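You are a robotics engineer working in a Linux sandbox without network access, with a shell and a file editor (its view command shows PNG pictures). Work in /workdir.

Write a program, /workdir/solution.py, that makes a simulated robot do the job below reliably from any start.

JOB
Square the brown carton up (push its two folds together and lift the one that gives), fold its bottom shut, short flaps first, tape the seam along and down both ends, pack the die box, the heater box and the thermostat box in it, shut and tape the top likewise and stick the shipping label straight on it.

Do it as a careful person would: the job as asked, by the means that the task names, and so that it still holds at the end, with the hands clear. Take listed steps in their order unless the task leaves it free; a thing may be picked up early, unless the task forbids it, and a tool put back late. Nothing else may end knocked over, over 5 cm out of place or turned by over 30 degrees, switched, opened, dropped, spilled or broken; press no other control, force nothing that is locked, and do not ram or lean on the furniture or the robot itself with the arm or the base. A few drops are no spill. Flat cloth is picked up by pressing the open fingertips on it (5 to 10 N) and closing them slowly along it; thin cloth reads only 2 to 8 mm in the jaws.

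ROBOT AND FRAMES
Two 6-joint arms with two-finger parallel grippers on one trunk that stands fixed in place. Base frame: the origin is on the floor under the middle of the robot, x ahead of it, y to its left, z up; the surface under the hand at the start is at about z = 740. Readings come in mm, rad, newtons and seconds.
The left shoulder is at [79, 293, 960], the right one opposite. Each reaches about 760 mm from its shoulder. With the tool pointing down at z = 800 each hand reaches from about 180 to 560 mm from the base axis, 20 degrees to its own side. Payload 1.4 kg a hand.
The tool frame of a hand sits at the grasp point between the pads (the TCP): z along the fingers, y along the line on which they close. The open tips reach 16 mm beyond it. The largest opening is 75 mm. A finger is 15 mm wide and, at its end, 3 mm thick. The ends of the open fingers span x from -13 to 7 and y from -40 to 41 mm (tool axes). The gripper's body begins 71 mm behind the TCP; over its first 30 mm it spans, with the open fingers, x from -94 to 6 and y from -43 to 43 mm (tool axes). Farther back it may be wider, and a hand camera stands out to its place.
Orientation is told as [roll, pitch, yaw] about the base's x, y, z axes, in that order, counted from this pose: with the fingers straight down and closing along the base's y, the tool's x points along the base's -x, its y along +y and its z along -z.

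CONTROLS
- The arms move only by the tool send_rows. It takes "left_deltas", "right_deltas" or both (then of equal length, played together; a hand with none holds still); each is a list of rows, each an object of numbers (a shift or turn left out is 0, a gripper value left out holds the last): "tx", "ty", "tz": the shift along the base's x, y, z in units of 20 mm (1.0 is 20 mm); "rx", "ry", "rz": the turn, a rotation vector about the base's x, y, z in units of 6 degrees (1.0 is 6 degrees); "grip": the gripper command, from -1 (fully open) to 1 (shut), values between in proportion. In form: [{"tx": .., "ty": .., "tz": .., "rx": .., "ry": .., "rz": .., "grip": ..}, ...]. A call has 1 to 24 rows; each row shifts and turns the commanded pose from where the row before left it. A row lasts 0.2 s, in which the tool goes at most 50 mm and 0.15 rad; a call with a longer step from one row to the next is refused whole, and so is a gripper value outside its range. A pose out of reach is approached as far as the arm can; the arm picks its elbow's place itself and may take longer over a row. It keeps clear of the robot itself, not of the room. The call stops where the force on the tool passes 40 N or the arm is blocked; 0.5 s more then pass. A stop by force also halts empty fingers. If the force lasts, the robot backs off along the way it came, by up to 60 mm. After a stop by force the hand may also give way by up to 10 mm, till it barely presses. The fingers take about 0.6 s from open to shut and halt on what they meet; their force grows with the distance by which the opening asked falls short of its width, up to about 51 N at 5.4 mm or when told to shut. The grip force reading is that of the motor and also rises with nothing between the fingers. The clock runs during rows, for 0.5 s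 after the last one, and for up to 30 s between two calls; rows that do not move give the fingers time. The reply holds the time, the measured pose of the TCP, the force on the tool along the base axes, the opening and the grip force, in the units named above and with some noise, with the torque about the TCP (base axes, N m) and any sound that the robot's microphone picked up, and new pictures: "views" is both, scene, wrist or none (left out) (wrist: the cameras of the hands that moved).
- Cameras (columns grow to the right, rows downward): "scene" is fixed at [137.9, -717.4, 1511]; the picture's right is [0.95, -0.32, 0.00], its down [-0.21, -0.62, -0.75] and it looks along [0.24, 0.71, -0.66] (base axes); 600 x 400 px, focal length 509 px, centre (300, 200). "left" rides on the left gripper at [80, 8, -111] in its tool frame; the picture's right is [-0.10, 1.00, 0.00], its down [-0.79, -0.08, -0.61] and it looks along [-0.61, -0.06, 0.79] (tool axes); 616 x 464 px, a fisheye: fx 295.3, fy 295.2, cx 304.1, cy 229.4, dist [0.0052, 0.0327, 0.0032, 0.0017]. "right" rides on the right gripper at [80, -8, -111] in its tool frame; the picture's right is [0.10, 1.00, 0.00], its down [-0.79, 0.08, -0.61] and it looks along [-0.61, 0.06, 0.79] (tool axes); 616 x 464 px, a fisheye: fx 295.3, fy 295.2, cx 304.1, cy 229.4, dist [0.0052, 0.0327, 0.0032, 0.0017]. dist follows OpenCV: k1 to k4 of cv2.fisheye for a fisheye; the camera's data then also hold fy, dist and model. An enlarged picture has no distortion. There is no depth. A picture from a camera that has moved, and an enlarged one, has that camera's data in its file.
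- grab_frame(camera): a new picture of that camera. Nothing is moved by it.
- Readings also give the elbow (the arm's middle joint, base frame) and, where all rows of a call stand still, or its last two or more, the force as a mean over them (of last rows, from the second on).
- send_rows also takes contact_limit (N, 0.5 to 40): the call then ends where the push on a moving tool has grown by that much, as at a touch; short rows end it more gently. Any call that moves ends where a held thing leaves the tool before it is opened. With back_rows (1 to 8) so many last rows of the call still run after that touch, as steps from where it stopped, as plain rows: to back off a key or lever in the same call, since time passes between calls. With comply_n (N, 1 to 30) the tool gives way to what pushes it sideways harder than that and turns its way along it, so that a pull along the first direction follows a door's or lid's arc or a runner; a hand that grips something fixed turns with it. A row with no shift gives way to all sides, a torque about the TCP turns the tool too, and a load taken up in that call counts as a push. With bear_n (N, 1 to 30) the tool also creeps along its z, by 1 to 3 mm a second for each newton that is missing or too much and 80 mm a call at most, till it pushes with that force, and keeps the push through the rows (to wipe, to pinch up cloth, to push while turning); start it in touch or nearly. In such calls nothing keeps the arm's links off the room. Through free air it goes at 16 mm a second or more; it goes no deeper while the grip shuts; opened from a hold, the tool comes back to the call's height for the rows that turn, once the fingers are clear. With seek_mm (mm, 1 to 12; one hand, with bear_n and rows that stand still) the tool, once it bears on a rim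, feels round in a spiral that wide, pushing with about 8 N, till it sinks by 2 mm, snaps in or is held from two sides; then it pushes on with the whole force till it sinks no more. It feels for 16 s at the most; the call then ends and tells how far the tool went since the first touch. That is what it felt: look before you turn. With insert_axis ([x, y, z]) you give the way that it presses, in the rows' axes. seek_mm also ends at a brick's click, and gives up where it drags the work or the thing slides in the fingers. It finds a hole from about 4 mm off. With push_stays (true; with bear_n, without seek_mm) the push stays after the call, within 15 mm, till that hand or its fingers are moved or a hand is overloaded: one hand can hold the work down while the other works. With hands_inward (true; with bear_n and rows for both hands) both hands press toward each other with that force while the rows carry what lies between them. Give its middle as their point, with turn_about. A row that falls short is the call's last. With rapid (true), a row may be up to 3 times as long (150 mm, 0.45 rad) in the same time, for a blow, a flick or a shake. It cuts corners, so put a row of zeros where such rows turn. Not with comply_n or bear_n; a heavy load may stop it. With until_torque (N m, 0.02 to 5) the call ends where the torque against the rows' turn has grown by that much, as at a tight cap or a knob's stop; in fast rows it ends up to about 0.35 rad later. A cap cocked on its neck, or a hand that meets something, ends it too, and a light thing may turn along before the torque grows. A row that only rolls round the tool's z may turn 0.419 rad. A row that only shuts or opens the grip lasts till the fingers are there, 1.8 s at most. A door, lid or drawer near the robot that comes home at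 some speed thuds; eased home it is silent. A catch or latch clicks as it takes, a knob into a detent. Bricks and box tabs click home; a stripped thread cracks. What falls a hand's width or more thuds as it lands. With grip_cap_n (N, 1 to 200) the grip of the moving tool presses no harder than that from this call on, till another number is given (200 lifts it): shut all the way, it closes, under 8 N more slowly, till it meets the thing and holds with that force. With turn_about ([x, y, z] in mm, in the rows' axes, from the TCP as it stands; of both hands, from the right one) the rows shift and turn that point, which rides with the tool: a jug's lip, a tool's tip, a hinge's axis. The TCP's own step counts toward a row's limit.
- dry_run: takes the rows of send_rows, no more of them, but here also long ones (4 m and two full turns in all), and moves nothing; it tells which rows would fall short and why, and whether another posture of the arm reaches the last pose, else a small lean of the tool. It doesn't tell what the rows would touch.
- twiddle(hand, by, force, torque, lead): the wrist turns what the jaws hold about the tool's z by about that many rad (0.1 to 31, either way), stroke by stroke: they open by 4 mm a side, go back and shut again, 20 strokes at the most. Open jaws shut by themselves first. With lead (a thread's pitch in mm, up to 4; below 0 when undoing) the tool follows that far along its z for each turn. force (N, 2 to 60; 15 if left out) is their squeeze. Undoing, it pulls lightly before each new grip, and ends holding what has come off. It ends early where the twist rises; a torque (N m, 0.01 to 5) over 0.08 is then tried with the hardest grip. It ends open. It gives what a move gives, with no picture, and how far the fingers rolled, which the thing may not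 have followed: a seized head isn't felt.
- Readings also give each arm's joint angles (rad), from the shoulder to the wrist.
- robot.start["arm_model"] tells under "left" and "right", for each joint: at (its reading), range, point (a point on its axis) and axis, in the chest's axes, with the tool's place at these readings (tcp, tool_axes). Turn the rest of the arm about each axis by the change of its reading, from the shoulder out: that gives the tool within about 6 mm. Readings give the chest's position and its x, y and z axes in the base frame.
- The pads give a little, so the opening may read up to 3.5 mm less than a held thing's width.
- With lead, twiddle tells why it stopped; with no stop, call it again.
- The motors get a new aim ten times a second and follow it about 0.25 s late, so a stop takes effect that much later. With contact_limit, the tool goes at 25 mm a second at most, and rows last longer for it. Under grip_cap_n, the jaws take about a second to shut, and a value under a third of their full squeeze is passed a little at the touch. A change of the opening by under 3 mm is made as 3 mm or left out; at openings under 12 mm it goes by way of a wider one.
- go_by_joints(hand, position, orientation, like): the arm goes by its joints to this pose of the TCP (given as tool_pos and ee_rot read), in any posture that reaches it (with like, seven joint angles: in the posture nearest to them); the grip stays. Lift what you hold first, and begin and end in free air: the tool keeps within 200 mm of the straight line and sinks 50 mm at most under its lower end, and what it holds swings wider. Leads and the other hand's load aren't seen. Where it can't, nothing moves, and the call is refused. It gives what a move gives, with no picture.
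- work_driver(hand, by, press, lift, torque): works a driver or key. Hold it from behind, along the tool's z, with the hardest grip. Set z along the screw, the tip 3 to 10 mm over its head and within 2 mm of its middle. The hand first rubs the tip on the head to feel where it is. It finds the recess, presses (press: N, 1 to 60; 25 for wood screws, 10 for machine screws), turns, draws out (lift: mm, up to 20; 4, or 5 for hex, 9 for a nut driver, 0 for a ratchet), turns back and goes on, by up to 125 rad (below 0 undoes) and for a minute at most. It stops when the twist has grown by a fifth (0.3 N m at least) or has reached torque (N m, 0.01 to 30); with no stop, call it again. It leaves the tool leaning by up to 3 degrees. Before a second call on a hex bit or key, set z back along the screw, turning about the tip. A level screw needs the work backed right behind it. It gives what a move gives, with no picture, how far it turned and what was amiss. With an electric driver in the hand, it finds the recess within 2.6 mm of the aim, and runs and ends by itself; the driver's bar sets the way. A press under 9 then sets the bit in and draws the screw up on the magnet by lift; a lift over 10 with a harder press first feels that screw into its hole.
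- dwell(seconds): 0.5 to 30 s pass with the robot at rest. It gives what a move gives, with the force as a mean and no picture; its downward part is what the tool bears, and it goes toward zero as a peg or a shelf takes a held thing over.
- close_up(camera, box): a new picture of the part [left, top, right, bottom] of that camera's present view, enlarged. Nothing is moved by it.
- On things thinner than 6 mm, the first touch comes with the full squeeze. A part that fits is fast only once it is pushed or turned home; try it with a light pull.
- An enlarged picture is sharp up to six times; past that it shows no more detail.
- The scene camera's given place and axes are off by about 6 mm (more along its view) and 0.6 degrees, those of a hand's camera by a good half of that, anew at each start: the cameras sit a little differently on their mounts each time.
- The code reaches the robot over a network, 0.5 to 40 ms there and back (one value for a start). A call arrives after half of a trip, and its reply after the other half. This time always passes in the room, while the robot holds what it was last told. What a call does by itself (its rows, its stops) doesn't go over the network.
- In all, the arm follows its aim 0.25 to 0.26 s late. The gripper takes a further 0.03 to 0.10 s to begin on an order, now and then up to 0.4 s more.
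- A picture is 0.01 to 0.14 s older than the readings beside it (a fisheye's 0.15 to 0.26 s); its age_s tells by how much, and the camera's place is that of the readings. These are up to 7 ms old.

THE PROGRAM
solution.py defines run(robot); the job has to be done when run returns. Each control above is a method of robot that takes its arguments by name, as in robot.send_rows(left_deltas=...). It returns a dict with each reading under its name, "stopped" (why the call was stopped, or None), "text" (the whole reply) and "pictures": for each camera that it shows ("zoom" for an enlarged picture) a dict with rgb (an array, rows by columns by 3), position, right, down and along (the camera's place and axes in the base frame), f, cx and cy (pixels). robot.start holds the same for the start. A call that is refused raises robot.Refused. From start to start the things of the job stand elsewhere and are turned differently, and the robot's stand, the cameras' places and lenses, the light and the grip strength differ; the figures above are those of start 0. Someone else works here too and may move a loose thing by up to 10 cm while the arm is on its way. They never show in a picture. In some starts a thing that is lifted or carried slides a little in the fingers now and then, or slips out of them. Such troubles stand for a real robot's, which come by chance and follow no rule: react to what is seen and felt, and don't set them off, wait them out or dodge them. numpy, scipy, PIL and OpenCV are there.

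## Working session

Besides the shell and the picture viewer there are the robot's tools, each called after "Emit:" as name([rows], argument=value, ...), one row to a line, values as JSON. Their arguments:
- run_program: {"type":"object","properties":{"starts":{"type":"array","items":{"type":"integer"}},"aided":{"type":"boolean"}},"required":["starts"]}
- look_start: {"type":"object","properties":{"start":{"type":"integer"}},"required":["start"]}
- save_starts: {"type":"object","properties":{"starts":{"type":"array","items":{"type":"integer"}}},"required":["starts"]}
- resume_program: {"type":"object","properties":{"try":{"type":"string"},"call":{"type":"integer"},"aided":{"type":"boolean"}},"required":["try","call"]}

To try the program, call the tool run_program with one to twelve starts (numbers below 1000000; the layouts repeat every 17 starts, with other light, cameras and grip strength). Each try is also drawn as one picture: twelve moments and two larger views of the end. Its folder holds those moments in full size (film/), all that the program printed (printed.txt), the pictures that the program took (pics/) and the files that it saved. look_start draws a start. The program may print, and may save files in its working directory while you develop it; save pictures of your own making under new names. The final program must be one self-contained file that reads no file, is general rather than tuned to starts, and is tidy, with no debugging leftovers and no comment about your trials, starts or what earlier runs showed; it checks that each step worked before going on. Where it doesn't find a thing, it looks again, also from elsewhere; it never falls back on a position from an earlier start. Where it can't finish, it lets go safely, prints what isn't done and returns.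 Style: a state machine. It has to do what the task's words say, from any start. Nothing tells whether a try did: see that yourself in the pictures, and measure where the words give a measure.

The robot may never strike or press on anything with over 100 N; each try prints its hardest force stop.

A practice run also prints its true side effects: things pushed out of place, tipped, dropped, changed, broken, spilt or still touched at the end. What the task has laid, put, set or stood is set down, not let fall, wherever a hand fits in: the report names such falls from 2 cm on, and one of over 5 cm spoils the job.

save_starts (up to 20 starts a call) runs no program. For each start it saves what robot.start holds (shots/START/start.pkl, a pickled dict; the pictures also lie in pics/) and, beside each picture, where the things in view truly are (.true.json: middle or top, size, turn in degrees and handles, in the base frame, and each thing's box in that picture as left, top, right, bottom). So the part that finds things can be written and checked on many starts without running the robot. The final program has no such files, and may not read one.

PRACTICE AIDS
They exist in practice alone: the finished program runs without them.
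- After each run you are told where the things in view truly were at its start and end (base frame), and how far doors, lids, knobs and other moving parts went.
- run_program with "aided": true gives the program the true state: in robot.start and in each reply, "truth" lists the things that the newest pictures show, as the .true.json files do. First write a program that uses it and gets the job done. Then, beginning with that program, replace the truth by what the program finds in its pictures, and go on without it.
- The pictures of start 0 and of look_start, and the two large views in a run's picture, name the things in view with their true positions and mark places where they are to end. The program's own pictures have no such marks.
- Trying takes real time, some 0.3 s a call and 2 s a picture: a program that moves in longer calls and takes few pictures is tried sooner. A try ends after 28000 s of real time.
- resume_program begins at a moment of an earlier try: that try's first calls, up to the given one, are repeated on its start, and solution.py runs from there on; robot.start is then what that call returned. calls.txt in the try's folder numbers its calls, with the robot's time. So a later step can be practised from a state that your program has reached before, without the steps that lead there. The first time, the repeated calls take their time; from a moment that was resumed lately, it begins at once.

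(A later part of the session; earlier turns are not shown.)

```bash
cd /workdir; cat src/h_job.py
```

```text
# ---------------------------------------------------------------- the job

def tilted(degrees):
    """Tool axes with x along x and the fingers down, but pointing along x by so much."""
    return frame(V(sind(degrees), 0, -cosd(degrees)), x=EX)


def jaws(along, pitch, side, swivel):
    """Tool axes for pinching a sheet that runs along a level way but dips by pitch; the hand may swivel in the sheet's plane."""
    return frame(cosd(pitch)*along - sind(pitch)*EZ, x=side*cross(EZ, along)) @ rot(EY, swivel)


def squaring_axes(x, h, slant):
    """Tool axes of shut fingers that slant along the flat carton. The left hand leans back from what lies beyond, as far as the trunk lets it."""
    pitch = (h == LEFT)*np.clip((x[0] - 185*cosd(x[2]) - 325)/2, 0, 18)
    return rz(x[2]) @ rot(EY, slant) @ rz(90) @ rot(EY, -pitch) @ DOWN


def box_grips(box, rolls=(0,), shifts=(0, -20, 20)):
    length, width, height = 2*box.form[0].half
    grips = []
    for turn in (0, 180) + (90, 270)*int(length < 70):
        across = length if turn % 180 else width
        for tilt, roll, shift, extra in grid((15, 0, -18, -35, -50), rolls, shifts if length > 70 else (0,), (24, 14)):
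            grips.append(Grip(rz(turn) @ V(shift, 0, height - 4), rz(turn) @ rot(EX, roll) @ tilted(tilt), across, min(75, across + extra),
                              14, 0.3*abs(roll) + 0.05*abs(tilt) + 0.1*abs(shift) + 0.5*(24 - min(extra, 75 - across))))
    return grips


def packing_grips(name):
    _, length, width, height = BOXES[name]
    return [Grip(rz(turn) @ V(12*(length > 70), 0, height - 1), rz(turn) @ tilted(15), width, width + extra, 14, 0.5*(24 - extra))
            for turn in (0, 180) for extra in (23, 14)]


HANDLE = V(-62, -19, 25)
TURNING_GRIPS = [Grip(HANDLE, rot(EY, -pitch) @ DOWN, 20, 52, 200, 0.1*pitch) for pitch in (5, 20, 35)]
TAPING_GRIP = Grip(HANDLE, tilted(33), 20, 52, 200)
ROLLER = V(141, -50, 29)
SHORT_FOLD = ((-2, 58, 0, 2), (20, 55, 20, 4), (41, 43, 45, 4), (52, 22, 70, 4), (53, 2, 90, 4), (52, -11, 90, 4))
LONG_FOLD = ((-4, 58, 0, 2), (8, 58, 15, 5), (20, 57, 22, 7), (38, 49, 34, 8), (52, 22, 70, 6), (53, 4, 90, 6), (53, 2, 90, 9))
PACKING = -137
HAND_RIM = np.vstack([grid(np.linspace(-94, 6, 6), (-43, 43), (-71,)), grid((-94, -44, 6), (-26, 26), (-58,)), grid((-33, 6), (-10, 10), (-22,))])
LANES = {'die box': (1, 42, 44, 16), 'heater box': (1, 40, -21, 2), 'thermostat box': (-1, 65, 3, 7)}


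class Job(Hands):
    """The state machine. Each state looks, acts, checks what came of it and names the next state."""

    TRIES = 7
    REMEDIES = {'pack': 'find_box', 'ready_box': 'find_box'}
    STEPS = ('square the carton up', 'fold the bottom shut', 'tape the bottom', 'pack the boxes', 'shut the top', 'tape the top',
             'stick the label on straight')

    def __init__(self, rig):
        super().__init__(rig)
        self.visits, self.troubled, self.gun_moved = collections.Counter(), False, False
        self.folded = self.taped = 0
        self.fold_height, self.label_hold, self.order, self.done = 6.8, (1, 0), list(LANES), set()

    def step(self, state):
        if self.troubled:
            self.recover()
        return getattr(self, state)()

    def run(self, state='survey'):
        while state != 'end':
            stage = state, self.carton.form.lower_shut, self.folded, self.taped, len(self.packed)
            self.tries = self.visits[stage] = self.visits[stage] + 1
            if self.tries > self.TRIES*(2 if state == 'square_up' else 1):
                state = {'return_gun': 'withdraw', 'withdraw': 'end'}.get(state, 'return_gun')
                continue
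            try:
                state = self.step(state)
            except Trouble as why:
                print(f"{state.replace('_', ' ')}: {why}")
                state, self.troubled = why.remedy or self.REMEDIES.get(state, state), True
        left = [step for step in self.STEPS if step not in self.done] + ['put the tape gun back']*self.gun_moved
        print('Not done: ' + ', '.join(left) if left else 'The job is done.')

    def recover(self):
        """Frees the hands, so that a state can begin anew."""
        self.back_off()
        for h, (name, _) in list(self.held.items()):
            self.put(h, self.things[name].x)
        self.troubled = False

    def survey(self):
        self.sight.survey()
        self.measure_table()
        return 'ready_gun'

    def measure_table(self):
        """The table reaches at least as far as what stands on it; the room's wall may be right beside that."""
        feet = np.vstack([self.things[name].corners() for name in (*BOXES, 'label feeder')] + [self.carton.place - 70*EX])
        self.feet, self.left_end = feet, max(340, feet[:, 1].max())
        self.space.room_parts.append(Block((500, self.left_end + 290, 1000), (2000, 400, 2000)))

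    def front(self, y):
        """From where on there is table for certain."""
        return np.minimum(330, (self.feet[:, 0] + 0.12*np.abs(self.feet[:, 1] - np.asarray(y)[..., None])).min(-1))

    def best_grip(self, h, name, grips, *states):
        rate = np.min([self.rate_grips(h, name, grips, x) for x in states], 0)
        worth = np.minimum(rate, 15) - [grip.cost for grip in grips] - 100*(rate < 3)
        return grips[np.argmax(worth)], worth.max()

    def gun_stand(self):
        """Where the gun lies so that the hand can take it from the front, out of the carton's way."""
        gun, roll, options = self.things['tape gun'], GUN[1].centre*FLAT, []
        start = on_table(self.gun_home) + rz(self.gun_home[2]) @ roll
        for dx, dy, yaw in grid((0, -30, 30, -60, -90), (0, -35, -70, 30), (45, 39, 58, 70, 82)):
            x = V(*(start + V(dx, dy, 0) - rz(yaw) @ roll)[:2], yaw)
            balls = gun.balls()
            room = (self.space.distance(on_table(x) + balls[:, :3] @ rz(yaw).T, ['tape gun']) - balls[:, 3]).min()
            reach = min(*(self.rate_grips(RIGHT, 'tape gun', [TAPING_GRIP], x + off)[0] for off in (V(12, -12, 4), V(-12, 12, -4))),
                        self.best_grip(RIGHT, 'tape gun', TURNING_GRIPS, gun.x, x)[1] + 8)
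            cost = 0.03*(abs(dx) + abs(dy)) + 0.1*max(0, start[1] + dy + 470) + 0.2*max(0, self.front(x[1]) + 40 - start[0] - dx)
            options.append((min(room, 25) + min(reach, 18) - cost, x))
        return max(options, key=lambda option: option[0])[1]

    def move_gun(self, x):
        gun = self.things['tape gun']
        self.take(RIGHT, 'tape gun', self.best_grip(RIGHT, 'tape gun', TURNING_GRIPS, gun.x, x)[0])
        grip, self.gun_moved = self.held[RIGHT][1], True
        self.rig.move(right=[grip.goal(gun.x + s*(x - gun.x), up=25) for s in (0.5, 1)], speed=100, turn=30)
        self.put(RIGHT, x)

    def ready_gun(self):
        self.sight.locate('tape gun')
        if not self.gun_moved:
            self.gun_home = self.things['tape gun'].x.copy()
        self.move_gun(self.gun_stand())
        return 'make_room'

    def squaring_room(self, x):
        """Points that the carton and the hands pass while it is squared up."""
        wall = [(-170 - d, v, d + 5) for d in range(0, 101, 20) for v in np.linspace(-121, 121, 9)]
        hands = [u*toward(x[2]) + (HAND_RIM - back*EZ) @ squaring_axes(x, h, slant).T
                 for h, u, slant, back in ((LEFT, -185, -28, 16), (LEFT, -190, -41, 16), (LEFT, -190, -41, 55), (RIGHT, 186, 25, 16))]
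        return np.vstack([on_table(x) + np.vstack([wall @ rz(x[2]).T, *hands]), self.sweep([x], [0])])

    def working_room(self, place):
        """Points that the standing carton passes as it is turned."""
        return on_table(place) + np.array([r*toward(a) + z*EZ for r in (50, 100, 135) for a in range(0, 360, 12) for z in (20, 75)])

    def choose_places(self):
        """Where the carton is squared up, and where it then stands."""
        fixed, yaw = ['carton', *BOXES], self.carton.x[2]
        front = float(self.front(-120))

        def worth(points, enough=20):
            near = np.minimum(self.space.distance(points, ['carton']), 15)
            return 2*min(self.space.distance(points, fixed).min(), enough) + 0.3*np.mean(np.sort(near)[:10]).clip(-20)
        self.bench = max(grid((370, 385, 400, 415), range(-170, -99, 15)),
                         key=lambda p: worth(self.working_room(p)) - 0.1*abs(p[1] + 125) - 0.15*abs(p[0] - max(385, front + 90)))
        base = self.rig.arm[LEFT].base
        self.packing_place = max(((base + r*toward(a))[:2] for r, a in grid((490, 505, 518), np.arange(-55.5, -46, 1.5))),
                                 key=lambda p: worth(self.working_room(p)) - 0.15*abs(p[0] - max(370, front + 70)) - 0.02*norm(p - base[:2]))
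        self.flat_place = max(grid(range(325, 441, 15), range(-260, -39, 15), yaw + wrap(V(-90, -98, -82) - yaw)),
                              key=lambda x: worth(self.squaring_room(x), 28) - 0.4*abs(wrap(x[2] + 90))
                              - 0.04*abs(x[1] + 130) - 0.1*abs(x[0] - 385) - 0.3*max(0, front + 60 - x[0])
                              - 2*max(0, 325 + 185*abs(cosd(x[2])) - x[0]))
        states, sides, _ = self.way_for_carton(self.flat_place, BOXES)
        self.keep_free = np.vstack([self.sweep(states, sides), self.squaring_room(self.flat_place), self.packing_room()])

    def packing_room(self):
        return np.vstack([self.working_room(self.bench), self.working_room(self.packing_place)])

    def rate_packing(self, name, xs, **changes):
        """How well a box in these states can be taken when its turn has come, and the carton stands ready."""
        places, R = np.column_stack([xs[:, :2], np.full(len(xs), TABLE)]), turns(xs[:, 2])
        gone = dict.fromkeys(self.order[:self.order.index(name) + 1])
        with self.space.supposing(changes | gone | {'carton': bulk(V(*self.packing_place, PACKING), (216, 156, 176))}):
            return np.max([np.min([self.space.rate(LEFT, places + R @ (grip.at - back*grip.R[:, 2]), R @ grip.R, TCP, gap=grip.opening)
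                                   for back in (0, 35, 70)], 0) for grip in packing_grips(name)], 0)

    def spots_for(self, name, keep_free, needed):
        """Free places for a box, the handiest first; it can be taken from there for packing at least as well as needed."""
        xs = grid(range(220, 541, 20), np.arange(60, self.left_end, 20), range(0, 180, 15))
        R, part = turns(xs[:, 2]), box_forms(name)[0][0]
        places = np.column_stack([xs[:, :2], np.full(len(xs), TABLE)])
        rim = places[:, None] + (part.centre + grid(np.linspace(-1, 1, 6), (-1, 0, 1), (0,))*part.half) @ np.swapaxes(R, 1, 2)
        room = self.space.distance(rim, [name]).min(1)
        keep = (room > 16) & (rim[..., 1].max(1) < self.left_end) & (rim[..., 0].min(1) > self.front(xs[:, 1]) - 10)
        xs, R, places, room = xs[keep], R[keep], places[keep], room[keep]
        aside, reach = part.distance((keep_free - places[:, None]) @ R).min(1), self.rate_packing(name, xs)
        worth = (np.clip(reach, -5, 15) + 0.4*np.minimum(room, 50) + np.minimum(aside, 22)
                 - 0.02*np.linalg.norm(places - self.things[name].place, axis=1))
        return [xs[k] for k in np.argsort(-worth) if reach[k] > needed and aside[k] > 8]

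    def move_box(self, name, keep_free, needed):
        """Sets a box down at a better place, and flat if it lies on its side; tells whether the hand could get it to one."""
        box, options = self.things[name], []
        _, width, height = 2*box.form[0].half
        grips = [grip for grip in box_grips(box) if width > height or grip.width == width]
        rates = self.rate_grips(LEFT, name, grips, box.x)
        if rates.max() < 3:
            return self.drag_box(name)

        def tipped(grip, side):
            """The grip in which a box on its side stands on an edge, and falls flat when it is let go."""
            turn = rot(EX, 58*side)
            return grip.moved(side*(turn @ V(0, width/2, 0) + height/2*EY), turn) if width < height else grip
        ways = [(grip, side, rate) for grip, rate in zip(grips, rates) if rate > 3 for side in (1, -1)[:1 + int(width < height)]]
        earlier = self.order[len(self.packed):self.order.index(name)]
        ends, flat = [tipped(grip, side) for grip, side, _ in ways], box_forms(name)[0]
        for spot in self.spots_for(name, keep_free, needed)[:120]:
            found = [(min(rate, end, 15) - grip.cost, grip, side, x) for x in (spot, spot - V(0, 0, 180))
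                     for (grip, side, rate), end in zip(ways, self.rate_grips(LEFT, name, ends, x)) if end > 3]
            if found and len(options) < 12:
                worth, *how = max(found, key=lambda option: option[0])
                there = {name: bulk(spot, 2*flat[0].half)}
                spared = sum(min(5, self.rate_packing(other, self.things[other].x[None], **there)[0]) for other in earlier)
                options.append((worth + spared - 0.3*len(options), *how))
            elif found:
                break
        if options:
            _, grip, side, x = max(options, key=lambda option: option[0])
            self.take(LEFT, name, grip)
            self.held[LEFT], box.form = (name, tipped(self.held[LEFT][1], side)), flat
            self.put(LEFT, x)
        return bool(options)

    def drag_box(self, name):
        """Slides a box that the hand can only take askew to where it gets at it better; tells whether it could."""
        box = self.things[name]
        grip, worth = self.best_grip(LEFT, name, box_grips(box, range(-30, 31, 10), range(-44, 45, 22)), box.x)
        balls, square, options = box.balls(), box_grips(box), []
        for shift in grid(range(-75, 76, 25), range(-75, 76, 25), (0,)):
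            way = box.place + balls[:, :3] @ box.axes.T + np.linspace(0, 1, 5)[:, None, None]*shift
            room, (x, y, _) = (self.space.distance(way, [name]) - balls[:, 3]).min(1), way[-1].T
            on_top = (shift[0] > 0 or x.min() > self.front(y).max()) and (shift[1] <= 0 or y.max() < self.left_end)
            if on_top and room.min() >= min(room[0], 5) and self.rate_grips(LEFT, name, [grip], box.x + shift)[0] > 3:
                options.append((self.best_grip(LEFT, name, square, box.x + shift)[1] + 0.1*min(room[-1], 40) - 0.02*norm(shift), box.x + shift))
        better, x = max(options, key=lambda option: option[0], default=(-100, None))
        if min(worth, better) < -50:
            return False
        self.grasp(LEFT, name, grip)
        self.rig.move(left=self.held[LEFT][1].goal(x, up=1, push=TOUCH), speed=50)
        self.leave(LEFT, x)
        return True

    def take_stock(self):
        for name in self.things:
            self.sight.locate(name)
        return 'make_room' if self.carton.flat else 'square_up'

    def make_room(self):
        """Moves the boxes that lie where the carton has to go."""
        self.choose_places()
        for name in self.order:
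            if self.things[name].blocks()[0].distance(self.keep_free).min() < 6:
                self.sight.locate(name)
< truncated lines 255-417 >
...turn 'fold_long_flap'
        self.done.add('shut the top' if self.carton.form.lower_shut else 'fold the bottom shut')
        return 'tape_end'

    def tape_end(self):
        """Tapes up the far end and along the seam till past its middle; the left hand holds the flaps down at first."""
        rig, carton = self.rig, self.carton
        yaw = -45 - 180*self.taped
        self.shift_carton(V(*self.bench, yaw))
        self.sight.locate('tape gun')
        if self.rate_grips(RIGHT, 'tape gun', [TAPING_GRIP], self.things['tape gun'].x)[0] < 1:
            self.move_gun(self.gun_stand())
            return 'tape_end'
        self.take(RIGHT, 'tape gun', TAPING_GRIP)

        def roller(far, up, push=None, aside=0):
            along, grip = -toward(carton.x[2] + 180*self.taped), self.held[RIGHT][1]
            ahead, back = -cosd(15)*EZ - sind(15)*along, sind(15)*EZ - cosd(15)*along
            return Goal(carton.top + far*along + up*EZ + aside*cross(along, EZ), np.column_stack([ahead, back, cross(ahead, back)]) @ grip.R,
                        push=None if push is None else push[0]*along - push[1]*EZ, point=grip.R.T @ (ROLLER - grip.at))

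        def holder(up, push=None):
            along = -toward(carton.x[2] + 180*self.taped)
            return Goal(carton.top + 55*along + up*EZ, frame(-sind(35)*along - cosd(35)*EZ, y=cross(along, EZ)), 70,
                        None if push is None else -push[0]*along - push[1]*EZ)
        self.space.approach(left=holder(75), right=roller(-150, 55))
        self.sight.recheck('carton', LEFT, 'scene', tolerance=25)
        self.check_grip(RIGHT, TAPE, LEFT)
        along, point = -toward(carton.x[2] + 180*self.taped), roller(0, 0).point
        rig.move(left=holder(50), right=roller(-140, -65), settle=2, speed=100)
        for steps in ((30, 1), (18, 4)), ((9, 6), (2, 8)):
            rig.move(left=[holder(up, (0, force)) for up, force in steps], speed=50)
            rig.steer(LEFT, [EZ])
        top = 2 - self.press(LEFT, -EZ, 13)
        expect(abs(top) < 14, "the long flaps don't go down")
        carton.forms, rig.heard = [carton.form, carton.form._replace(flaps=Form.SHUT)], ''
        rig.move(right=roller(-118, -65, (1, 0)), speed=40)
        wall = -118 + self.press(RIGHT, along, 5, point)
        expect(abs(wall + 116) < 16, "the roller doesn't meet the carton's end")
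        for up in (-45, -22, -3):
            rig.move(left=holder(top, (3, 13)), right=roller(wall, up, (5, -1)), speed=30)
            rig.steer(RIGHT, [along], point, 0.3)
            expect(up < -22 or 'rip' in rig.heard, "the tape doesn't take")
        aside = -4
        rig.move(left=holder(top, (0, 13)), right=[roller(wall, 6, (3, -1)), roller(wall, 18, (0, 0)), roller(wall + 26, 20, None, aside)],
                 speed=40, settle=4)
        rig.move(right=[roller(wall + 27, up, (0.1*force, force), aside) for up, force in ((12, 1), (10, 9))], speed=30)
        for far in (-76, -62, -44, -22, 3, 30):
            rig.move(right=roller(far, 10, (1, 8), aside), speed=35)
            expect(norm(rig.lag(RIGHT, point)) < 32, "the roller doesn't run along the seam")
            aside -= 0.7*(aside + rig.lag(RIGHT, point) @ cross(along, EZ))
            if far == -62:
                rig.move(left=[holder(12, (0, 0)), Goal(holder(25).at + 70*along), Goal(holder(60).at + 130*along)], speed=120)
        rig.move(right=[roller(30, 12, (0, 0), aside), roller(25, 40), roller(-40, 110)], speed=100)
        self.put(RIGHT, self.things['tape gun'].x)
        return 'check_tape'

    def check_tape(self):
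        carton = self.carton
        self.stand_aside(*HANDS)
        view, out = self.sight.locate('carton'), toward(carton.x[2] + 180*self.taped)
        seam = [carton.top + far*out + side*cross(EZ, out) for far in range(-5, 101, 5) for side in (-12, 12)]
        expect(self.sight.shows(view, 'orange', np.array(seam)) > 0.9, "the tape isn't on the seam", 'tape_end')
        self.taped += 1
        carton.form, carton.forms = carton.forms[1], []
        if self.taped < 2:
            return 'tape_end'
        self.done.add('tape the top' if carton.form.lower_shut else 'tape the bottom')
        return 'peel_label' if carton.form.lower_shut else 'tip_over'

    def tip_over(self):
        """Lays the carton on its side, with the taped bottom away from the robot."""
        carton = self.carton
        self.sight.locate('carton')
        if not carton.form.lower_shut:
            self.turn_carton(-90)
            self.roll_carton(45, 116, self.bench, Form(True, True, Form.OPEN), Form(False, True, Form.OPEN))
            self.sight.locate('carton')
            expect(carton.form.lower_shut, "the carton doesn't lie down")
        carton.forms = []
        return 'stand_up'

    def lane(self, name):
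        """Where a box goes in the carton, as a function of the way along, aside and up, and of the hand's lean: its origin and axes."""
        along = toward(wrap(self.carton.x[2] - 45, 180) + 45)
        outward, along = cross(along, EZ), LANES[name][0]*along
        return lambda a, w, up, lean: (self.carton.place + a*along + w*outward + (8 + up)*EZ, rot(cross(outward, EZ), lean) @ rz(heading(along)))

    def find_box(self):
        """Looks for the next box, and at first or after a mishap also for what lies round it."""
        if len(self.packed) == len(self.order):
            self.done.add('pack the boxes')
            return 'fold_short_flap'
        carton, (name, *others) = self.carton, self.order[len(self.packed):]
        box = self.things[name]
        self.sight.locate('carton')
        for other in ['label feeder', *others]*(self.tries > 1 or not self.packed):
            self.sight.seek(other, [LEFT])
        if not self.sight.seek(name, [LEFT]) or (np.abs((box.place - carton.place) @ carton.axes)[:2] < carton.reach()).all():
            expect(box.forms and self.tries > 2, f"can't find the {name}")
            print(f'The {name} slipped out on its way and lies nowhere on the table: it is taken to be in the carton.')
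            self.packed.append(name)
            del self.space.things[name]
            return 'find_box'
        _, width, height = box.form[0].half
        return 'pack' if width > height and self.rate_packing(name, box.x[None])[0] > 3 else 'ready_box'

    def ready_box(self):
        """Lays the next box so that it can be taken for packing; if need be the carton makes way for that, or another box goes first."""
        name = self.order[len(self.packed)]
        if not self.move_box(name, self.packing_room(), 5):
            self.turn_carton(-90, self.bench - V(0, 45))
            if not self.move_box(name, self.packing_room(), 5):
                self.order.append(self.order.pop(len(self.packed)))
        return 'find_box'

    def pack(self):
        """Packs the next box: the long ones side by side at one end, the small one at the other."""
        rig, name = self.rig, self.order[len(self.packed)]
        box = self.things[name]
        self.turn_carton(PACKING, self.packing_place)
        self.stand_aside(RIGHT)
        grip, worth = self.best_grip(LEFT, name, packing_grips(name), box.x)
        expect(worth > -50 or self.rate_grips(LEFT, name, [grip], box.x)[0] > -3, f'no way to take the {name}', 'ready_box')
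        self.take(LEFT, name, grip)
        _, a, w, lean = LANES[name]

        def goal(*where, **how):
            origin, axes = self.lane(name)(*where)
            axes = axes @ rz(180*(grip.R[0, 0] < 0))
            return Goal(origin + axes @ grip.at, axes @ grip.R, point=TCP, **how)
        grip, near = self.held[LEFT][1], a - 15
        high = next((k for k in range(10, 40, 5) if self.space.rate(LEFT, goal(near, 0, 182, k).at, goal(near, 0, 182, k).R, TCP) > 10), 40)
        way = [(near, 0, 182, high), (near, 0.3*w, 70, max(lean, 6)), (a, w, 50, lean)]
        self.space.approach(left=goal(*way[0]))
        self.sight.recheck('carton', LEFT, 'scene', tolerance=25)
        self.feel_grip(LEFT)
        rig.move(left=goal(*way[0]), settle=3)
        rig.move(left=[goal(*where) for where in way[1:]], speed=100, settle=3)
        short = self.lower(LEFT, [goal(a, w, up, lean, push=TOUCH) for up in (33, 22, 13)])
        expect(short < (12 if self.tries < 4 else 40), f"the {name} doesn't go down")
        self.packed.append(name)
        self.let_go(LEFT, grip.width + 7)
        rig.move(left=[goal(*where) for where in way[::-1]], speed=120)
        return 'find_box'

    def pinch(self, pitch, back, up=0, **how):
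        """The jaws at the label's free end on the feeder."""
        feeder = self.things['label feeder']
        along = feeder.axes[:, 1]
        return Goal(feeder.place - (47 + back)*along + (75 + up)*EZ, jaws(along, pitch, *self.label_hold), **how)

    def label_place(self):
        """The middle of the label on the carton, beside the seam as on the leaflet, and the way along it."""
        along = toward(wrap(self.carton.x[2] + 75, 180) - 75)
        return self.carton.top + 27*cross(along, EZ), along

    def laying(self, slope, back=0, up=0, off=0, **how):
        """The jaws while the label's far end lies on the carton, and the rest of it slopes up to them."""
        middle, along = self.label_place()
        return Goal(middle + off + (57 - back)*along - 101*(cosd(slope)*along - sind(slope)*EZ) + up*EZ, jaws(along, 32, *self.label_hold), **how)

    def plan_label(self):
        """Chooses how the jaws hold the label; returns their pitch at the feeder, and the carton's heading."""
        def rate(goal, *ways):
            at, R = map(np.array, zip(*((goal(*way).at, goal(*way).R) for way in ways)))
            return min(15, self.space.rate(LEFT, at, R, gap=26, touching=['carton', 'label feeder']).min())
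        carton, before, options = self.carton, self.carton.x.copy(), []
        for self.label_hold in map(tuple, grid((1, -1), range(-36, 37, 12))):
            taken, pitch = max((rate(self.pinch, (pitch, 0), (pitch, 40), (pitch, 0, 130)) - 0.3*abs(pitch - 30), pitch) for pitch in range(20, 49, 4))
            for yaw in (-90, -78, -66, -54):
                carton.x[:3] = *self.bench, yaw
                laid = rate(self.laying, (46, 0, 35), (8,), (8, 110, 70))
                options.append((min(taken, laid) + 0.2*(taken + laid) - 0.2*abs(self.label_hold[1]) - 0.02*abs(yaw + 90), self.label_hold, pitch, yaw))
        carton.x, (_, self.label_hold, pitch, yaw) = before, max(options)
        return pitch, yaw

    def peel_label(self):
        """Turns the carton so that the label can be laid on it, and peels the label off by its free end."""
        rig = self.rig
        rig.arm[LEFT].held = np.zeros((0, 4))
        self.sight.locate('label feeder')
        pitch, yaw = self.plan_label()
        self.turn_carton(yaw)
        self.stand_aside(RIGHT)
        self.space.approach(left=self.pinch(pitch, 40, gap=26))
        self.sight.recheck('label feeder', LEFT, 'scene')
        rig.move(left=self.pinch(pitch, 28), settle=2)
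        rig.move(left=self.pinch(pitch, 0), speed=50, settle=2)
        rig.move(left=Goal(gap=0, push=TOUCH), hold=4, cap=200)
        rig.move(left=[self.pinch(pitch, 0, up) for up in (75, 130)], speed=50)
        sheet = np.array([(x, y, z) for x in (-24, 24) for z in (30, 65, 95) for y in (-0.3*z, 0, 0.3*z)])
        rig.arm[LEFT].held = np.column_stack([TIP + sheet @ rot(EY, self.label_hold[1]), np.full(len(sheet), 16)])
        return 'lay_label'

    def lay_label(self):
        """Lays the label on from its far end; the right hand pins it while the left one comes off the glue, and presses it on."""
        rig = self.rig
        self.sight.locate('carton')
        self.space.approach(left=self.laying(46, 0, 35))
        self.sight.recheck('carton', 'scene', LEFT, tolerance=25)
        rig.move(left=self.laying(46, 0, 20), settle=2)
        off = self.check_peel()
        middle, along = self.label_place()
        axes = rz(heading(-along)) @ self.lean(RIGHT, (24, 32), [(middle + far*along + up*EZ, heading(-along)) for far in (36, -38) for up in (0, 60)])

        def dab(far):
            rig.move(right=Goal(middle + far*along + 20*EZ, axes, 0))
            rig.move(right=[Goal(middle + far*along, push=-force*EZ) for force in (1, 8)], speed=40, hold=2)
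        rig.arm[LEFT].held = np.zeros((0, 4))
        try:
            rig.move(left=[self.laying(slope, off=off) for slope in (44, 35, 25, 15, 10)], speed=40)
            self.space.approach(right=Goal(middle + 36*along + 60*EZ, axes, 0))
            dab(36)
        finally:
            rig.move(left=Goal(gap=22, push=TOUCH), hold=3)
        rig.move(left=[self.laying(8, back, off=off, push=TOUCH) for back in (4, 50)], speed=25)
        rig.move(left=self.laying(8, 110, 70), speed=100)
        for far in (36, 0, -40):
            if far < 36:
                dab(far)
            rig.move(right=Goal(middle + far*along + 20*EZ), speed=80)
        return 'check_label'

    def check_peel(self):
        """Looks whether the label hangs from the jaws; returns by how much they must go aside for it to come to its place."""
        _, along = self.label_place()
        across, down = cross(along, EZ), cosd(45)*along - sind(45)*EZ
        middle = self.rig.where(LEFT) + 47*down
        seen = self.sight.check_hold(LEFT, LABEL, middle, np.column_stack([across, down, cross(across, down)]), (6, 2, 5, 8, 4, 1.5), 'scene')
        if seen is not None:
            return (middle - seen[0]) @ across*across
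        feeder = self.things['label feeder']
        spots = feeder.place + grid((-30, -25, 25, 30), range(-10, 50, 10), (75,)) @ feeder.axes.T
        expect(self.sight.shows(self.sight.take('scene', spots), 'white', spots) < 0.4, "the label hasn't come off", 'peel_label')
        return 0*across

    def check_label(self):
        self.stand_aside(*HANDS)
        view = self.sight.locate('carton')
        middle, along = self.label_place()
        label = Thing([part.placed((middle[2] - TABLE)*EZ, rz(-90)) for part in LABEL])
        label.x = V(*middle[:2], heading(along))
        seen = self.sight.measure(view, label)
        expect(seen is not None, "the label doesn't lie flat on the carton", 'lay_label')
        if abs(seen[2] - label.x[2]) < 6:
            self.done.add('stick the label on straight')
        return 'return_gun'

    def return_gun(self):
        gun = self.things['tape gun']
        if self.gun_moved:
            self.sight.locate('tape gun')
            if norm(gun.x[:2] - self.gun_home[:2]) > 15 or abs(wrap(gun.x[2] - self.gun_home[2])) > 8:
                self.move_gun(V(*self.gun_home[:2], gun.x[2] + wrap(self.gun_home[2] - gun.x[2])))
                return 'return_gun'
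        self.gun_moved = False
        return 'withdraw'

    def withdraw(self):
        """Takes the hands clear of everything."""
        self.stand_aside(*HANDS)
        self.rig.move(**{h: Goal(gap=75) for h in HANDS}, hold=3, cap=200)
        return 'end'
```

```bash
cd /workdir; cat src/c_things.py src/f_sight.py
```

```text
# ---------------------------------------------------------------- the things

class Block:
    """A box, or a cylinder about its third axis; its paint tells how it looks."""
    RING = np.array([(cosd(a), sind(a), z) for a in range(0, 360, 18) for z in (-1, 1)])

    def __init__(self, centre, size, paint=None, axes=np.eye(3), hull=CORNERS):
        self.centre, self.half, self.paint, self.axes, self.hull = V(*centre), V(*size)/2, paint, axes, hull

    def corners(self):
        return self.centre + (self.hull*self.half) @ self.axes.T

    def placed(self, p, R):
        return Block(p + R @ self.centre, 2*self.half, self.paint, R @ self.axes, self.hull)

    def distance(self, points):
        d = np.abs((points - self.centre) @ self.axes)
        if self.hull is self.RING:
            d[..., 0], d[..., 1] = np.hypot(d[..., 0], d[..., 1]), 0
        d = d - self.half
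        return np.linalg.norm(np.maximum(d, 0), axis=-1) + np.minimum(d.max(-1), 0)


class Thing:
    """Something that rests on the table. Its state x is its place, its heading and what else may vary, each with a doubt.

    Its form is a list of blocks; where that is in doubt, forms lists those it may have. It looks the same after a turn by period;
    enough is the share of its edges that a picture has to show."""

    def __init__(self, form, period=360, enough=0.5, doubt=(15, 15, 10), weight=2.4):
        self.form, self.forms, self.period, self.enough, self.weight = form, [], period, enough, weight
        self.doubt, self.x = V(*doubt), np.zeros(len(doubt))

    @property
    def place(self):
        return on_table(self.x)

    @property
    def axes(self):
        return rz(self.x[2])

    def adopt(self, x):
        self.x = x

    def variants(self):
        return [(form, self.x) for form in self.forms or [self.form]]

    def blocks(self, x=None):
        x = self.x if x is None else x
        return [part.placed(on_table(x), rz(x[2])) for part in self.form]

    def corners(self, x=None):
        return np.vstack([block.corners() for block in self.blocks(x)])

    def balls(self):
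        """Centres and radii of balls that fill it, in its own axes."""
        found = []
        for part in self.form:
            radius = min(part.half.min(), 15)
            if radius > 5:
                points = grid(*(np.linspace(radius - half, half - radius, math.ceil(half/radius - 0.3)) for half in part.half))
                points = part.centre + points @ part.axes.T
                found += [(*p, radius + 2) for p in points[part.distance(points) < 5 - radius]]
        return np.array(found).reshape(-1, 4)


class Held(Thing):
    """Something in the fingers, with its origin and axes as they should be; x is its shift and turn in the tool's axes."""

    def __init__(self, form, origin, axes, tcp, R, doubt):
        super().__init__(form, doubt=doubt)
        self.frames = origin, axes, tcp, R

    def pose(self, x):
        origin, axes, tcp, R = self.frames
        turn = exp_rot(R @ np.radians(x[3:]))
        return tcp + R @ x[:3] + turn @ (origin - tcp), turn @ axes

    def blocks(self, x=None):
        return [part.placed(*self.pose(self.x if x is None else x)) for part in self.form]


class Form(collections.namedtuple('Form', 'lying lower_shut flaps')):
    """The carton lies or stands, and its lower end is shut or not; flaps are the upper ones' angles: short -x, +x, long -y, +y."""
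    OPEN, SHUT = (0,)*4, (90,)*4

    def folded(self, angle, *flaps):
        return self._replace(flaps=tuple(angle if k in flaps else old for k, old in enumerate(self.flaps)))


class Carton(Thing):
    """The carton. x also holds the angle between its walls, and how far the upper flaps are off the angles of its form.

    Where it lies, the upper flaps are those at its own -y. Where the angle between the walls is in doubt, skews lists some."""
    LONG, SHORT, WALL, FLAP, CARD = 200.0, 140.0, 101.0, 70.0, 4.0
    CREASES = 47, 47, 51, 51

    def __init__(self):
        super().__init__(Form(True, False, Form.OPEN), 180, 0.4, (15, 15, 10, 0, 0, 0, 0, 0))
        self.x[3], self.skews = 2.0, ()

    def variants(self):
        return [(form, np.concatenate([x[:3], [skew], x[4:]])) for form, x in super().variants() for skew in self.skews or [x[3]]]

    def adopt(self, x):
        self.x = x*(np.arange(len(x)) < 4)

    def middle(self, x=None):
        """The middle of the walls."""
        x = self.x if x is None else x
        if self.form.lying:
            return on_table(x) + (self.CARD + self.SHORT/2*abs(sind(x[3])))*EZ
        return on_table(x) + (52 if self.form.lower_shut else 121)*EZ

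    @property
    def top(self):
        return self.middle() + 53*EZ

    @property
    def flat(self):
        return bool(self.form.lying and self.x[3] < 9)

    def reach(self):
        """Half its length and half its width on the table."""
        return V(170 if self.flat else 104, 121 if self.form.lying else 74)

    def crease(self, flap):
        """The middle of an upper flap's crease, and the way from there across the standing carton."""
        inward = (1, -1)[flap % 2]*toward(self.x[2] + self.x[3]*(flap > 1))
        return self.middle() - ((self.LONG, self.SHORT)[flap > 1] + self.CARD)/2*inward + self.CREASES[flap]*EZ, inward

    def blocks(self, x=None):
        x = self.x if x is None else x
        slant, parts = toward(x[3]), []
        for k, (along, width, across, depth) in enumerate([(slant, self.SHORT, EX, self.LONG)]*2 + [(EX, self.LONG, slant, self.SHORT)]*2):
            side = (-1, 1)[k % 2]
            out = cross(along, EZ)*side*(1 if k < 2 else -1)
            middle = side*depth/2*across + self.CARD/2*out
            parts.append(Block(middle, (width + 4, self.CARD, self.WALL), 'card', np.column_stack([along, out, EZ])))
            upper = self.form.flaps[k] + x[4 + k]*(0 if self.form.flaps == Form.SHUT else 2 if 30 < self.form.flaps[k] < 70 else 1)
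            for end, angle in ((1, upper), (-1, 90*self.form.lower_shut)):
                flap = cosd(angle)*end*EZ - sind(angle)*out
                parts.append(Block(middle + self.CREASES[k]*end*EZ + self.FLAP/2*flap, (width - 5, self.CARD, self.FLAP), 'card',
                                   np.column_stack([along, cross(flap, along), flap])))
        R = rz(x[2]) @ rot(EX, 90) if self.form.lying else rz(x[2])
        return [part.placed(self.middle(x), R) for part in parts]


BOXES = {'heater box': ('white', 115, 46, 36), 'die box': ('green', 110, 52, 40), 'thermostat box': ('orange', 62, 46, 38)}
GUN = [Block((-86.7, -18.5, 29), (127, 20, 29), 'red'), Block((36.4, 9.2, 29), (106, 106, 48), 'orange', hull=Block.RING),
       Block((36.4, 9.2, 54), (74, 74, 1), 'hub', hull=Block.RING), Block((141, -50, 29), (25, 25, 52), 'dark', hull=Block.RING),
       Block((100, -35, 29), (80, 30, 48), None, rz(-20))]
TAPE = [GUN[1], Block((141, -50, 29), (25, 25, 48), 'orange', hull=Block.RING), Block((116, -30, 29), (83, 1, 48), 'orange', rz(-47))]
FEEDER = [Block((0, 30.3, 36.5), (119, 109, 73), 'dark'), Block((0, 0, 75), (76, 114, 0.2), 'white')]
LABEL = [Block((0, 0, 0), (76, 114, 0.2), 'pale')]
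SHEET = [Block((0, 0, 0), (420, 306, 1)), Block((101, -95, 1), (97, 68, 1), 'card'),
         Block((-97, -101, 1), (92, 70, 1), 'card', hull=Block.RING), Block((-45, 0, 1), (84, 62, 1), 'card', hull=Block.RING)]
LEAFLET = [part.placed(V(0, -20, 132), rot(EX, 60)) for part in SHEET]
FINGER = np.array([(6, 0, 16), (6, 3, 16), (-7, 0, 16), (6, 0, -10), (-18, 0, -10), (6, 8, -10)], float)


def bulk(x, size):
    """A plain box that stands for something else."""
    thing = Thing([Block((0, 0, size[2]/2), size)])
    thing.x = x
    return thing


def box_forms(name):
    """A box as it stands, and as it may lie after a fall. The white one is known by its top and the print on that."""
    paint, a, b, c = BOXES[name]
    return [[Block((0, 0, z/2), (x, y, z), paint)] if paint != 'white' else
            [Block((0, 0, z/2), (x, y, z)), Block((0, 0, z), (x, y, 0.1), 'pale'), Block((0, 0, z), (x - 19, y - 16, 0.1), 'ink')]
            for x, y, z in ((a, b, c), (a, c, b), (b, c, a)) if z < 80]


def things_of_the_job():
    things = {'carton': Carton(), 'label feeder': Thing(FEEDER), 'tape gun': Thing(GUN)}
    return things | {name: Thing(box_forms(name)[0], 180, 0.65, weight=1.5) for name in reversed(BOXES)}


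class Sight:
    """The cameras. They find the things, and their own errors and those of the arms.

    bias: the scene camera's shift and turn, then for each arm its joints' offsets, its shift and that of its camera."""
    REGION = V(150, -700), V(900, 480)
    FIRST = {LEFT: 6, RIGHT: 18}

    def __init__(self, rig, space):
        self.rig, self.space, self.things = rig, space, things_of_the_job()
        self.white = {camera: white_of(picture) for camera, picture in rig.now['pictures'].items()}
        root = np.diag([6, 6, 8, 0.01, 0.01, 0.01] + 2*[0.01, 0.012, 0.012, 0.05, 0.035, 0.035, 4, 4, 3, 4, 3, 5])
        for h, k in self.FIRST.items():
            root[k + 6:k + 9, k:k + 6] = -rig.arm[h].levers(rig.joints(h), TCP).T @ root[k:k + 6, k:k + 6]
        self.prior = self.bias, self.spread = np.zeros(len(root)), root @ root.T
        self.views = [self.view(camera, rig.now['pictures'][camera], True) for camera in ('scene', *HANDS)]
        self.wide = self.views[0]

    def view(self, camera, picture, check_mount=False, bare=None):
        view = View(picture, self.white[camera], len(self.bias))
        if camera == 'scene':
            view.gain[:, :6] = np.eye(6)
        else:
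            arm, q, k = self.rig.nominal[camera], self.rig.joints(camera), self.FIRST[camera]
            view.pivot, R = arm.pose(q)
            view.gain[:3, k + 9:k + 12] = R
            if check_mount:
                self.check_mount(view, R, self.rig.gap(camera))
            view.gain[:, k:k + 9] = np.block([[arm.levers(q, TCP).T, np.eye(3)], [arm.chain(q)[2].T, np.zeros((3, 3))]])
            view.doubt = V(1.3, 1.3, 1.3, 0.006, 0.006, 0.006)
        view.error = view.gain @ self.bias
        for h in HANDS:
            centres, radii = self.rig.arm[h].spheres(self.rig.joints(h))
            shown = np.ones(len(radii), bool)
            shown[Arm.HAND_BALLS:-Arm.LINKS] = h != bare
            shown[Arm.PALM:Arm.HAND_BALLS] = shown[-Arm.LINKS:] = h != camera
            view.hide(centres[shown], radii[shown] + 3)
        return view

    def check_mount(self, view, R, gap):
        """Learns how a hand's camera sits from where it shows the open fingers."""
        fingers = Thing([Block(view.pivot + R @ (side*gap/2*EY) - TABLE*EZ, (2, 2*side, 2), 'dark', R, FINGER) for side in (-1, 1)])
        fingers.doubt, view.doubt = np.zeros(3), V(0.5, 0.5, 0.5, 0, 0, 0)
        fit = Fit([view], [fingers], *self.prior, (10, 6, 3, 2, 1.5))
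        if fit.match > 0.55:
            self.bias, self.prior = self.bias + fit.bias - self.prior[0], (fit.bias, fit.spread)

    def take(self, camera, points=None, **how):
        """A new picture; of the scene camera, enlarged round these points. What the hands hold is left out, but for a bare one."""
        if camera == 'scene' and points is not None:
            uv, size = self.wide.project(points, self.bias[:6]), V(*self.wide.grey.shape[::-1])
            half = np.clip(((np.ptp(uv, axis=0) + 70)/size).max(), 0.25, 1)*size/2
            middle = np.clip((uv.min(0) + uv.max(0))/2, half, size - half)
            if half[0] < 0.42*size[0]:
                box = [round(v) for v in (*middle - half, *middle + half)]
                return self.view(camera, self.rig.call('close_up', camera=camera, box=box)['pictures']['zoom'], **how)
        return self.view(camera, self.rig.call('grab_frame', camera=camera)['pictures'][camera], **how)

    def search(self, view, name, low, high):
        """Seeks a thing between two corners of the table, and notes where and in which form it is."""
        thing, found = self.things[name], []
        before = thing.form, thing.x
        for thing.form, thing.x in thing.variants():
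            view.error = view.gain @ self.bias
            starts = likely_states(view, thing, low, high, self.space.blocks([name]))
            for state, score in [start for start in starts if start[1] > 0.25] + [(thing.x, 0.5)]*(name in self.space.things):
                fit = Fit([view], [thing], self.bias, self.spread, (14, 8, 5, 3, 3), [state])
                if fit.match > 0.72 and fit.sight > thing.enough:
                    found.append((fit.match + 0.4*score + 0.2*fit.sight, thing.form, fit.states[0]))
        view.error, (thing.form, thing.x) = view.gain @ self.bias, before
        if found:
            _, thing.form, state = max(found, key=lambda option: option[0])
            thing.adopt(state)
            self.space.things[name] = thing
        return bool(found)

    def calibrate(self, views, known, reach, trust):
        """Fits all the known things at once, and learns the errors from that."""
        things = list(self.space.things.values())
        fit = things and Fit(views, things, *known, reach, trust=trust, guess=self.bias)
        if not fit or fit.match < 0.7 or fit.matched < 25:
            return False
        self.bias, self.spread = fit.bias, fit.spread
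        for h, k in self.FIRST.items():
            self.rig.arm[h].offset, self.rig.arm[h].shift = fit.bias[k:k + 6], fit.bias[k + 6:k + 9]
        for thing, state in zip(things, fit.states):
            thing.adopt(state)
        return True

    def gather(self, view):
        """Learns from a view, and seeks in it what is still missing."""
        if view.doubt.any() and not self.calibrate([view], (self.bias, 2*self.spread), (35, 25, 15, 8, 5), 8):
            return
        self.views.append(view)
        for name, thing in self.things.items():
            fit = name in self.space.things and Fit([view], [thing], self.bias, self.spread, (6, 3))
            if not fit or fit.match < 0.6 and fit.sight > thing.enough:
                self.search(view, name, *self.REGION)
        self.calibrate(self.views, self.prior, (6, 3), 1)

    def survey(self):
        """Finds all the things, from the scene camera and from postures of the hands all over the table."""
        first, self.views = self.views, []
        self.gather(first[0])
        views = self.look_round(HANDS)
        self.gather(next(views))
        for view in first[1:]:
            self.gather(view)
        for look in (((400, 200, 890, 0, 10), (330, -170, 860, 30, 0)), ((380, -10, 860, 30, 10), (400, -450, 890, 0, 10)),
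                     ((440, -60, 870, 20, 35), (330, -400, 860, -20, 20)), ((300, 220, 900, -10, 0), (400, -230, 860, 25, 30))):
            self.space.travel(**{h: self.space.posture(h, V(x, y, z), rot(EX, -roll*self.rig.arm[h].side) @ rot(EY, -pitch) @ DOWN)
                                 for h, (x, y, z, roll, pitch) in zip(HANDS, look)})
            for h in HANDS:
                self.gather(self.take(h, check_mount=True))
        while set(self.things) - set(self.space.things) and (view := next(views, None)):
            self.gather(view)
        missing = [name for name in self.things if name not in self.space.things]
        if missing:
            raise Trouble(f"can't find the {' and the '.join(missing)}")
        if not self.calibrate(self.views, self.prior, (4, 3, 3), 1):
            raise Trouble("the pictures don't agree")
        self.turn_by_slots(self.things['carton'])
        self.find_leaflet()

    def find_leaflet(self):
        """The leaflet stands at the back and faces the robot; it is known by its drawings."""
        leaflet = Thing(LEAFLET, 90)
        leaflet.x[2] = -90
        leaflet.x, score = max((likely_states(view, leaflet, *self.REGION, self.space.blocks())[0] for view in self.views),
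                               key=lambda found: found[1])
        if score > 0.45:
            self.space.things['leaflet'] = leaflet

    def turn_by_slots(self, carton):
        """The flat carton's heading runs from its short upper panel to its long one; the slots lie between them."""
        def darkness(side):
            lines = np.array([[(side*(u - 30), side*v, 10) for v in (*range(-112, -60, 6), *range(64, 116, 6))] for u in range(-8, 9)])
            total = 0
            for view in self.views:
                uv = view.project(carton.place + lines @ carton.axes.T)
                shade = (np.log(sample(view.grey, uv) + 0.05)*sample(view.whole, uv).min(0)).sum(1)
                total += np.median(shade) - shade.min()
            return total
        carton.x[2] = wrap(carton.x[2] + 180*(darkness(-1) > darkness(1)))

    def peek(self, h, target, side):
        """Points a hand's camera at a place, from one side or the other."""
        arm = self.rig.arm[h]
        poses = [rz(heading(target - arm.base) + turn) @ rot(EX, roll) @ rot(EY, -pitch) @ DOWN
                 for pitch in (5, 20, 35, 50) for roll in (0, 20*side) for turn in (0, 35*side)]
        q, margin = (np.array(part) for part in zip(*(arm.solve(target - far*R[:, 2], R) for far in (170, 230) for R in poses)))
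        worth = np.minimum(np.minimum(margin, self.space.room({h: q})), 20) - 0.1*np.arange(len(q))
        if worth.max() > 0:
            self.space.travel(**{h: q[np.argmax(worth)]})
        return worth.max() > 0

    def look_round(self, free):
        """Views of the whole table: the scene camera's, then those of the free hands from here and there."""
        self.space.make_way(self.wide.eye, grid((250, 400, 550), range(-450, 301, 150), (TABLE,)), free)
        yield self.take('scene')
        for x, y in ((230, 130), (240, 300), (400, 150), (560, 250), (600, 20), (420, 380), (280, -480), (500, -560), (260, -200)):
            h = LEFT if y > -100 else RIGHT
            if h in free and self.peek(h, V(x, y, TABLE + 60), 1):
                yield self.take(h)

    def glances(self, points, free):
        """Ever more laborious views of these points; only the free hands are moved for them."""
        uv = self.wide.project(points, self.bias[:6])
        if ((uv > 0) & (uv < self.wide.grey.shape[::-1])).all(1).mean() > 0.6:
            if sum(self.space.hiding(h, self.rig.joints(h), self.wide.eye, points) for h in HANDS) < 0.3 or not free:
                yield self.take('scene', points)
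            if free:
                self.space.make_way(self.wide.eye, points, free)
                yield self.take('scene', points)
        middle = points.mean(0)
        for h in sorted(free, key=lambda h: norm(middle - self.rig.arm[h].base)):
            for side in (1, -1):
                if self.peek(h, middle, side):
                    yield self.take(h)

    def seek(self, name, free=HANDS):
        """Seeks a thing where it was last, then all over the table. Returns the view that shows it, or None."""
        thing = self.things[name]
        for views, region in ((self.glances(thing.corners(), free), (thing.x[:2] - 150, thing.x[:2] + 150)),
                              (self.look_round(free), self.REGION)):
            for view in views:
                if self.search(view, name, *region):
                    return view
        return None

    def locate(self, name):
        view = self.seek(name)
        expect(view, f"can't find the {name}")
        return view

    def check_hold(self, h, form, origin, axes, doubt, *cameras):
        """Where the thing in a hand truly is: its origin and axes, given as they should be; None if it doesn't show there."""
        thing = Held(form, origin, axes, *self.rig.pose(h), doubt)
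        fit = Fit([self.take(camera, thing.corners(), bare=h) for camera in cameras], [thing], self.bias, self.spread)
        return thing.pose(fit.states[0]) if fit.match > 0.5 and fit.matched > 12 else None

    def measure(self, view, thing):
        """The state of a thing that is about where it should be; None if it doesn't show there."""
        fit = Fit([view], [thing], self.bias, self.spread)
        return fit.states[0] if fit.match > 0.6 and fit.matched > 12 else None

    def shows(self, view, paint, points):
        """The share of those of these points in sight that have this paint."""
        uv = view.project(points)[None]
        seen = sample(view.whole, uv) > 0.9
        expect(seen.mean() > 0.5, 'the view is blocked')
        return float((sample(view.paint(paint), uv)[seen] > 0.4).mean())

    def recheck(self, name, *cameras, tolerance=14):
        """A last look before a thing is touched: is it still where it was?"""
        thing = self.things[name]
        views, fits = [self.take(camera, thing.corners()) for camera in cameras], []
        for thing.form in thing.forms or [thing.form]:
            fits.append((Fit(views, [thing], self.bias, self.spread, (18, 10, 6, 3, 3), trust=2), thing.form))
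        fit, thing.form = max(fits, key=lambda option: option[0].match)
        expect(fit.match > 0.55 or fit.sight < 0.1, f'the {name} is no longer where it was')
        if fit.matched > 25:
            before = thing.x
            thing.adopt(fit.states[0])
            expect(norm((thing.x - before)[:3]) < tolerance, f'the {name} has moved')
        return fit
```

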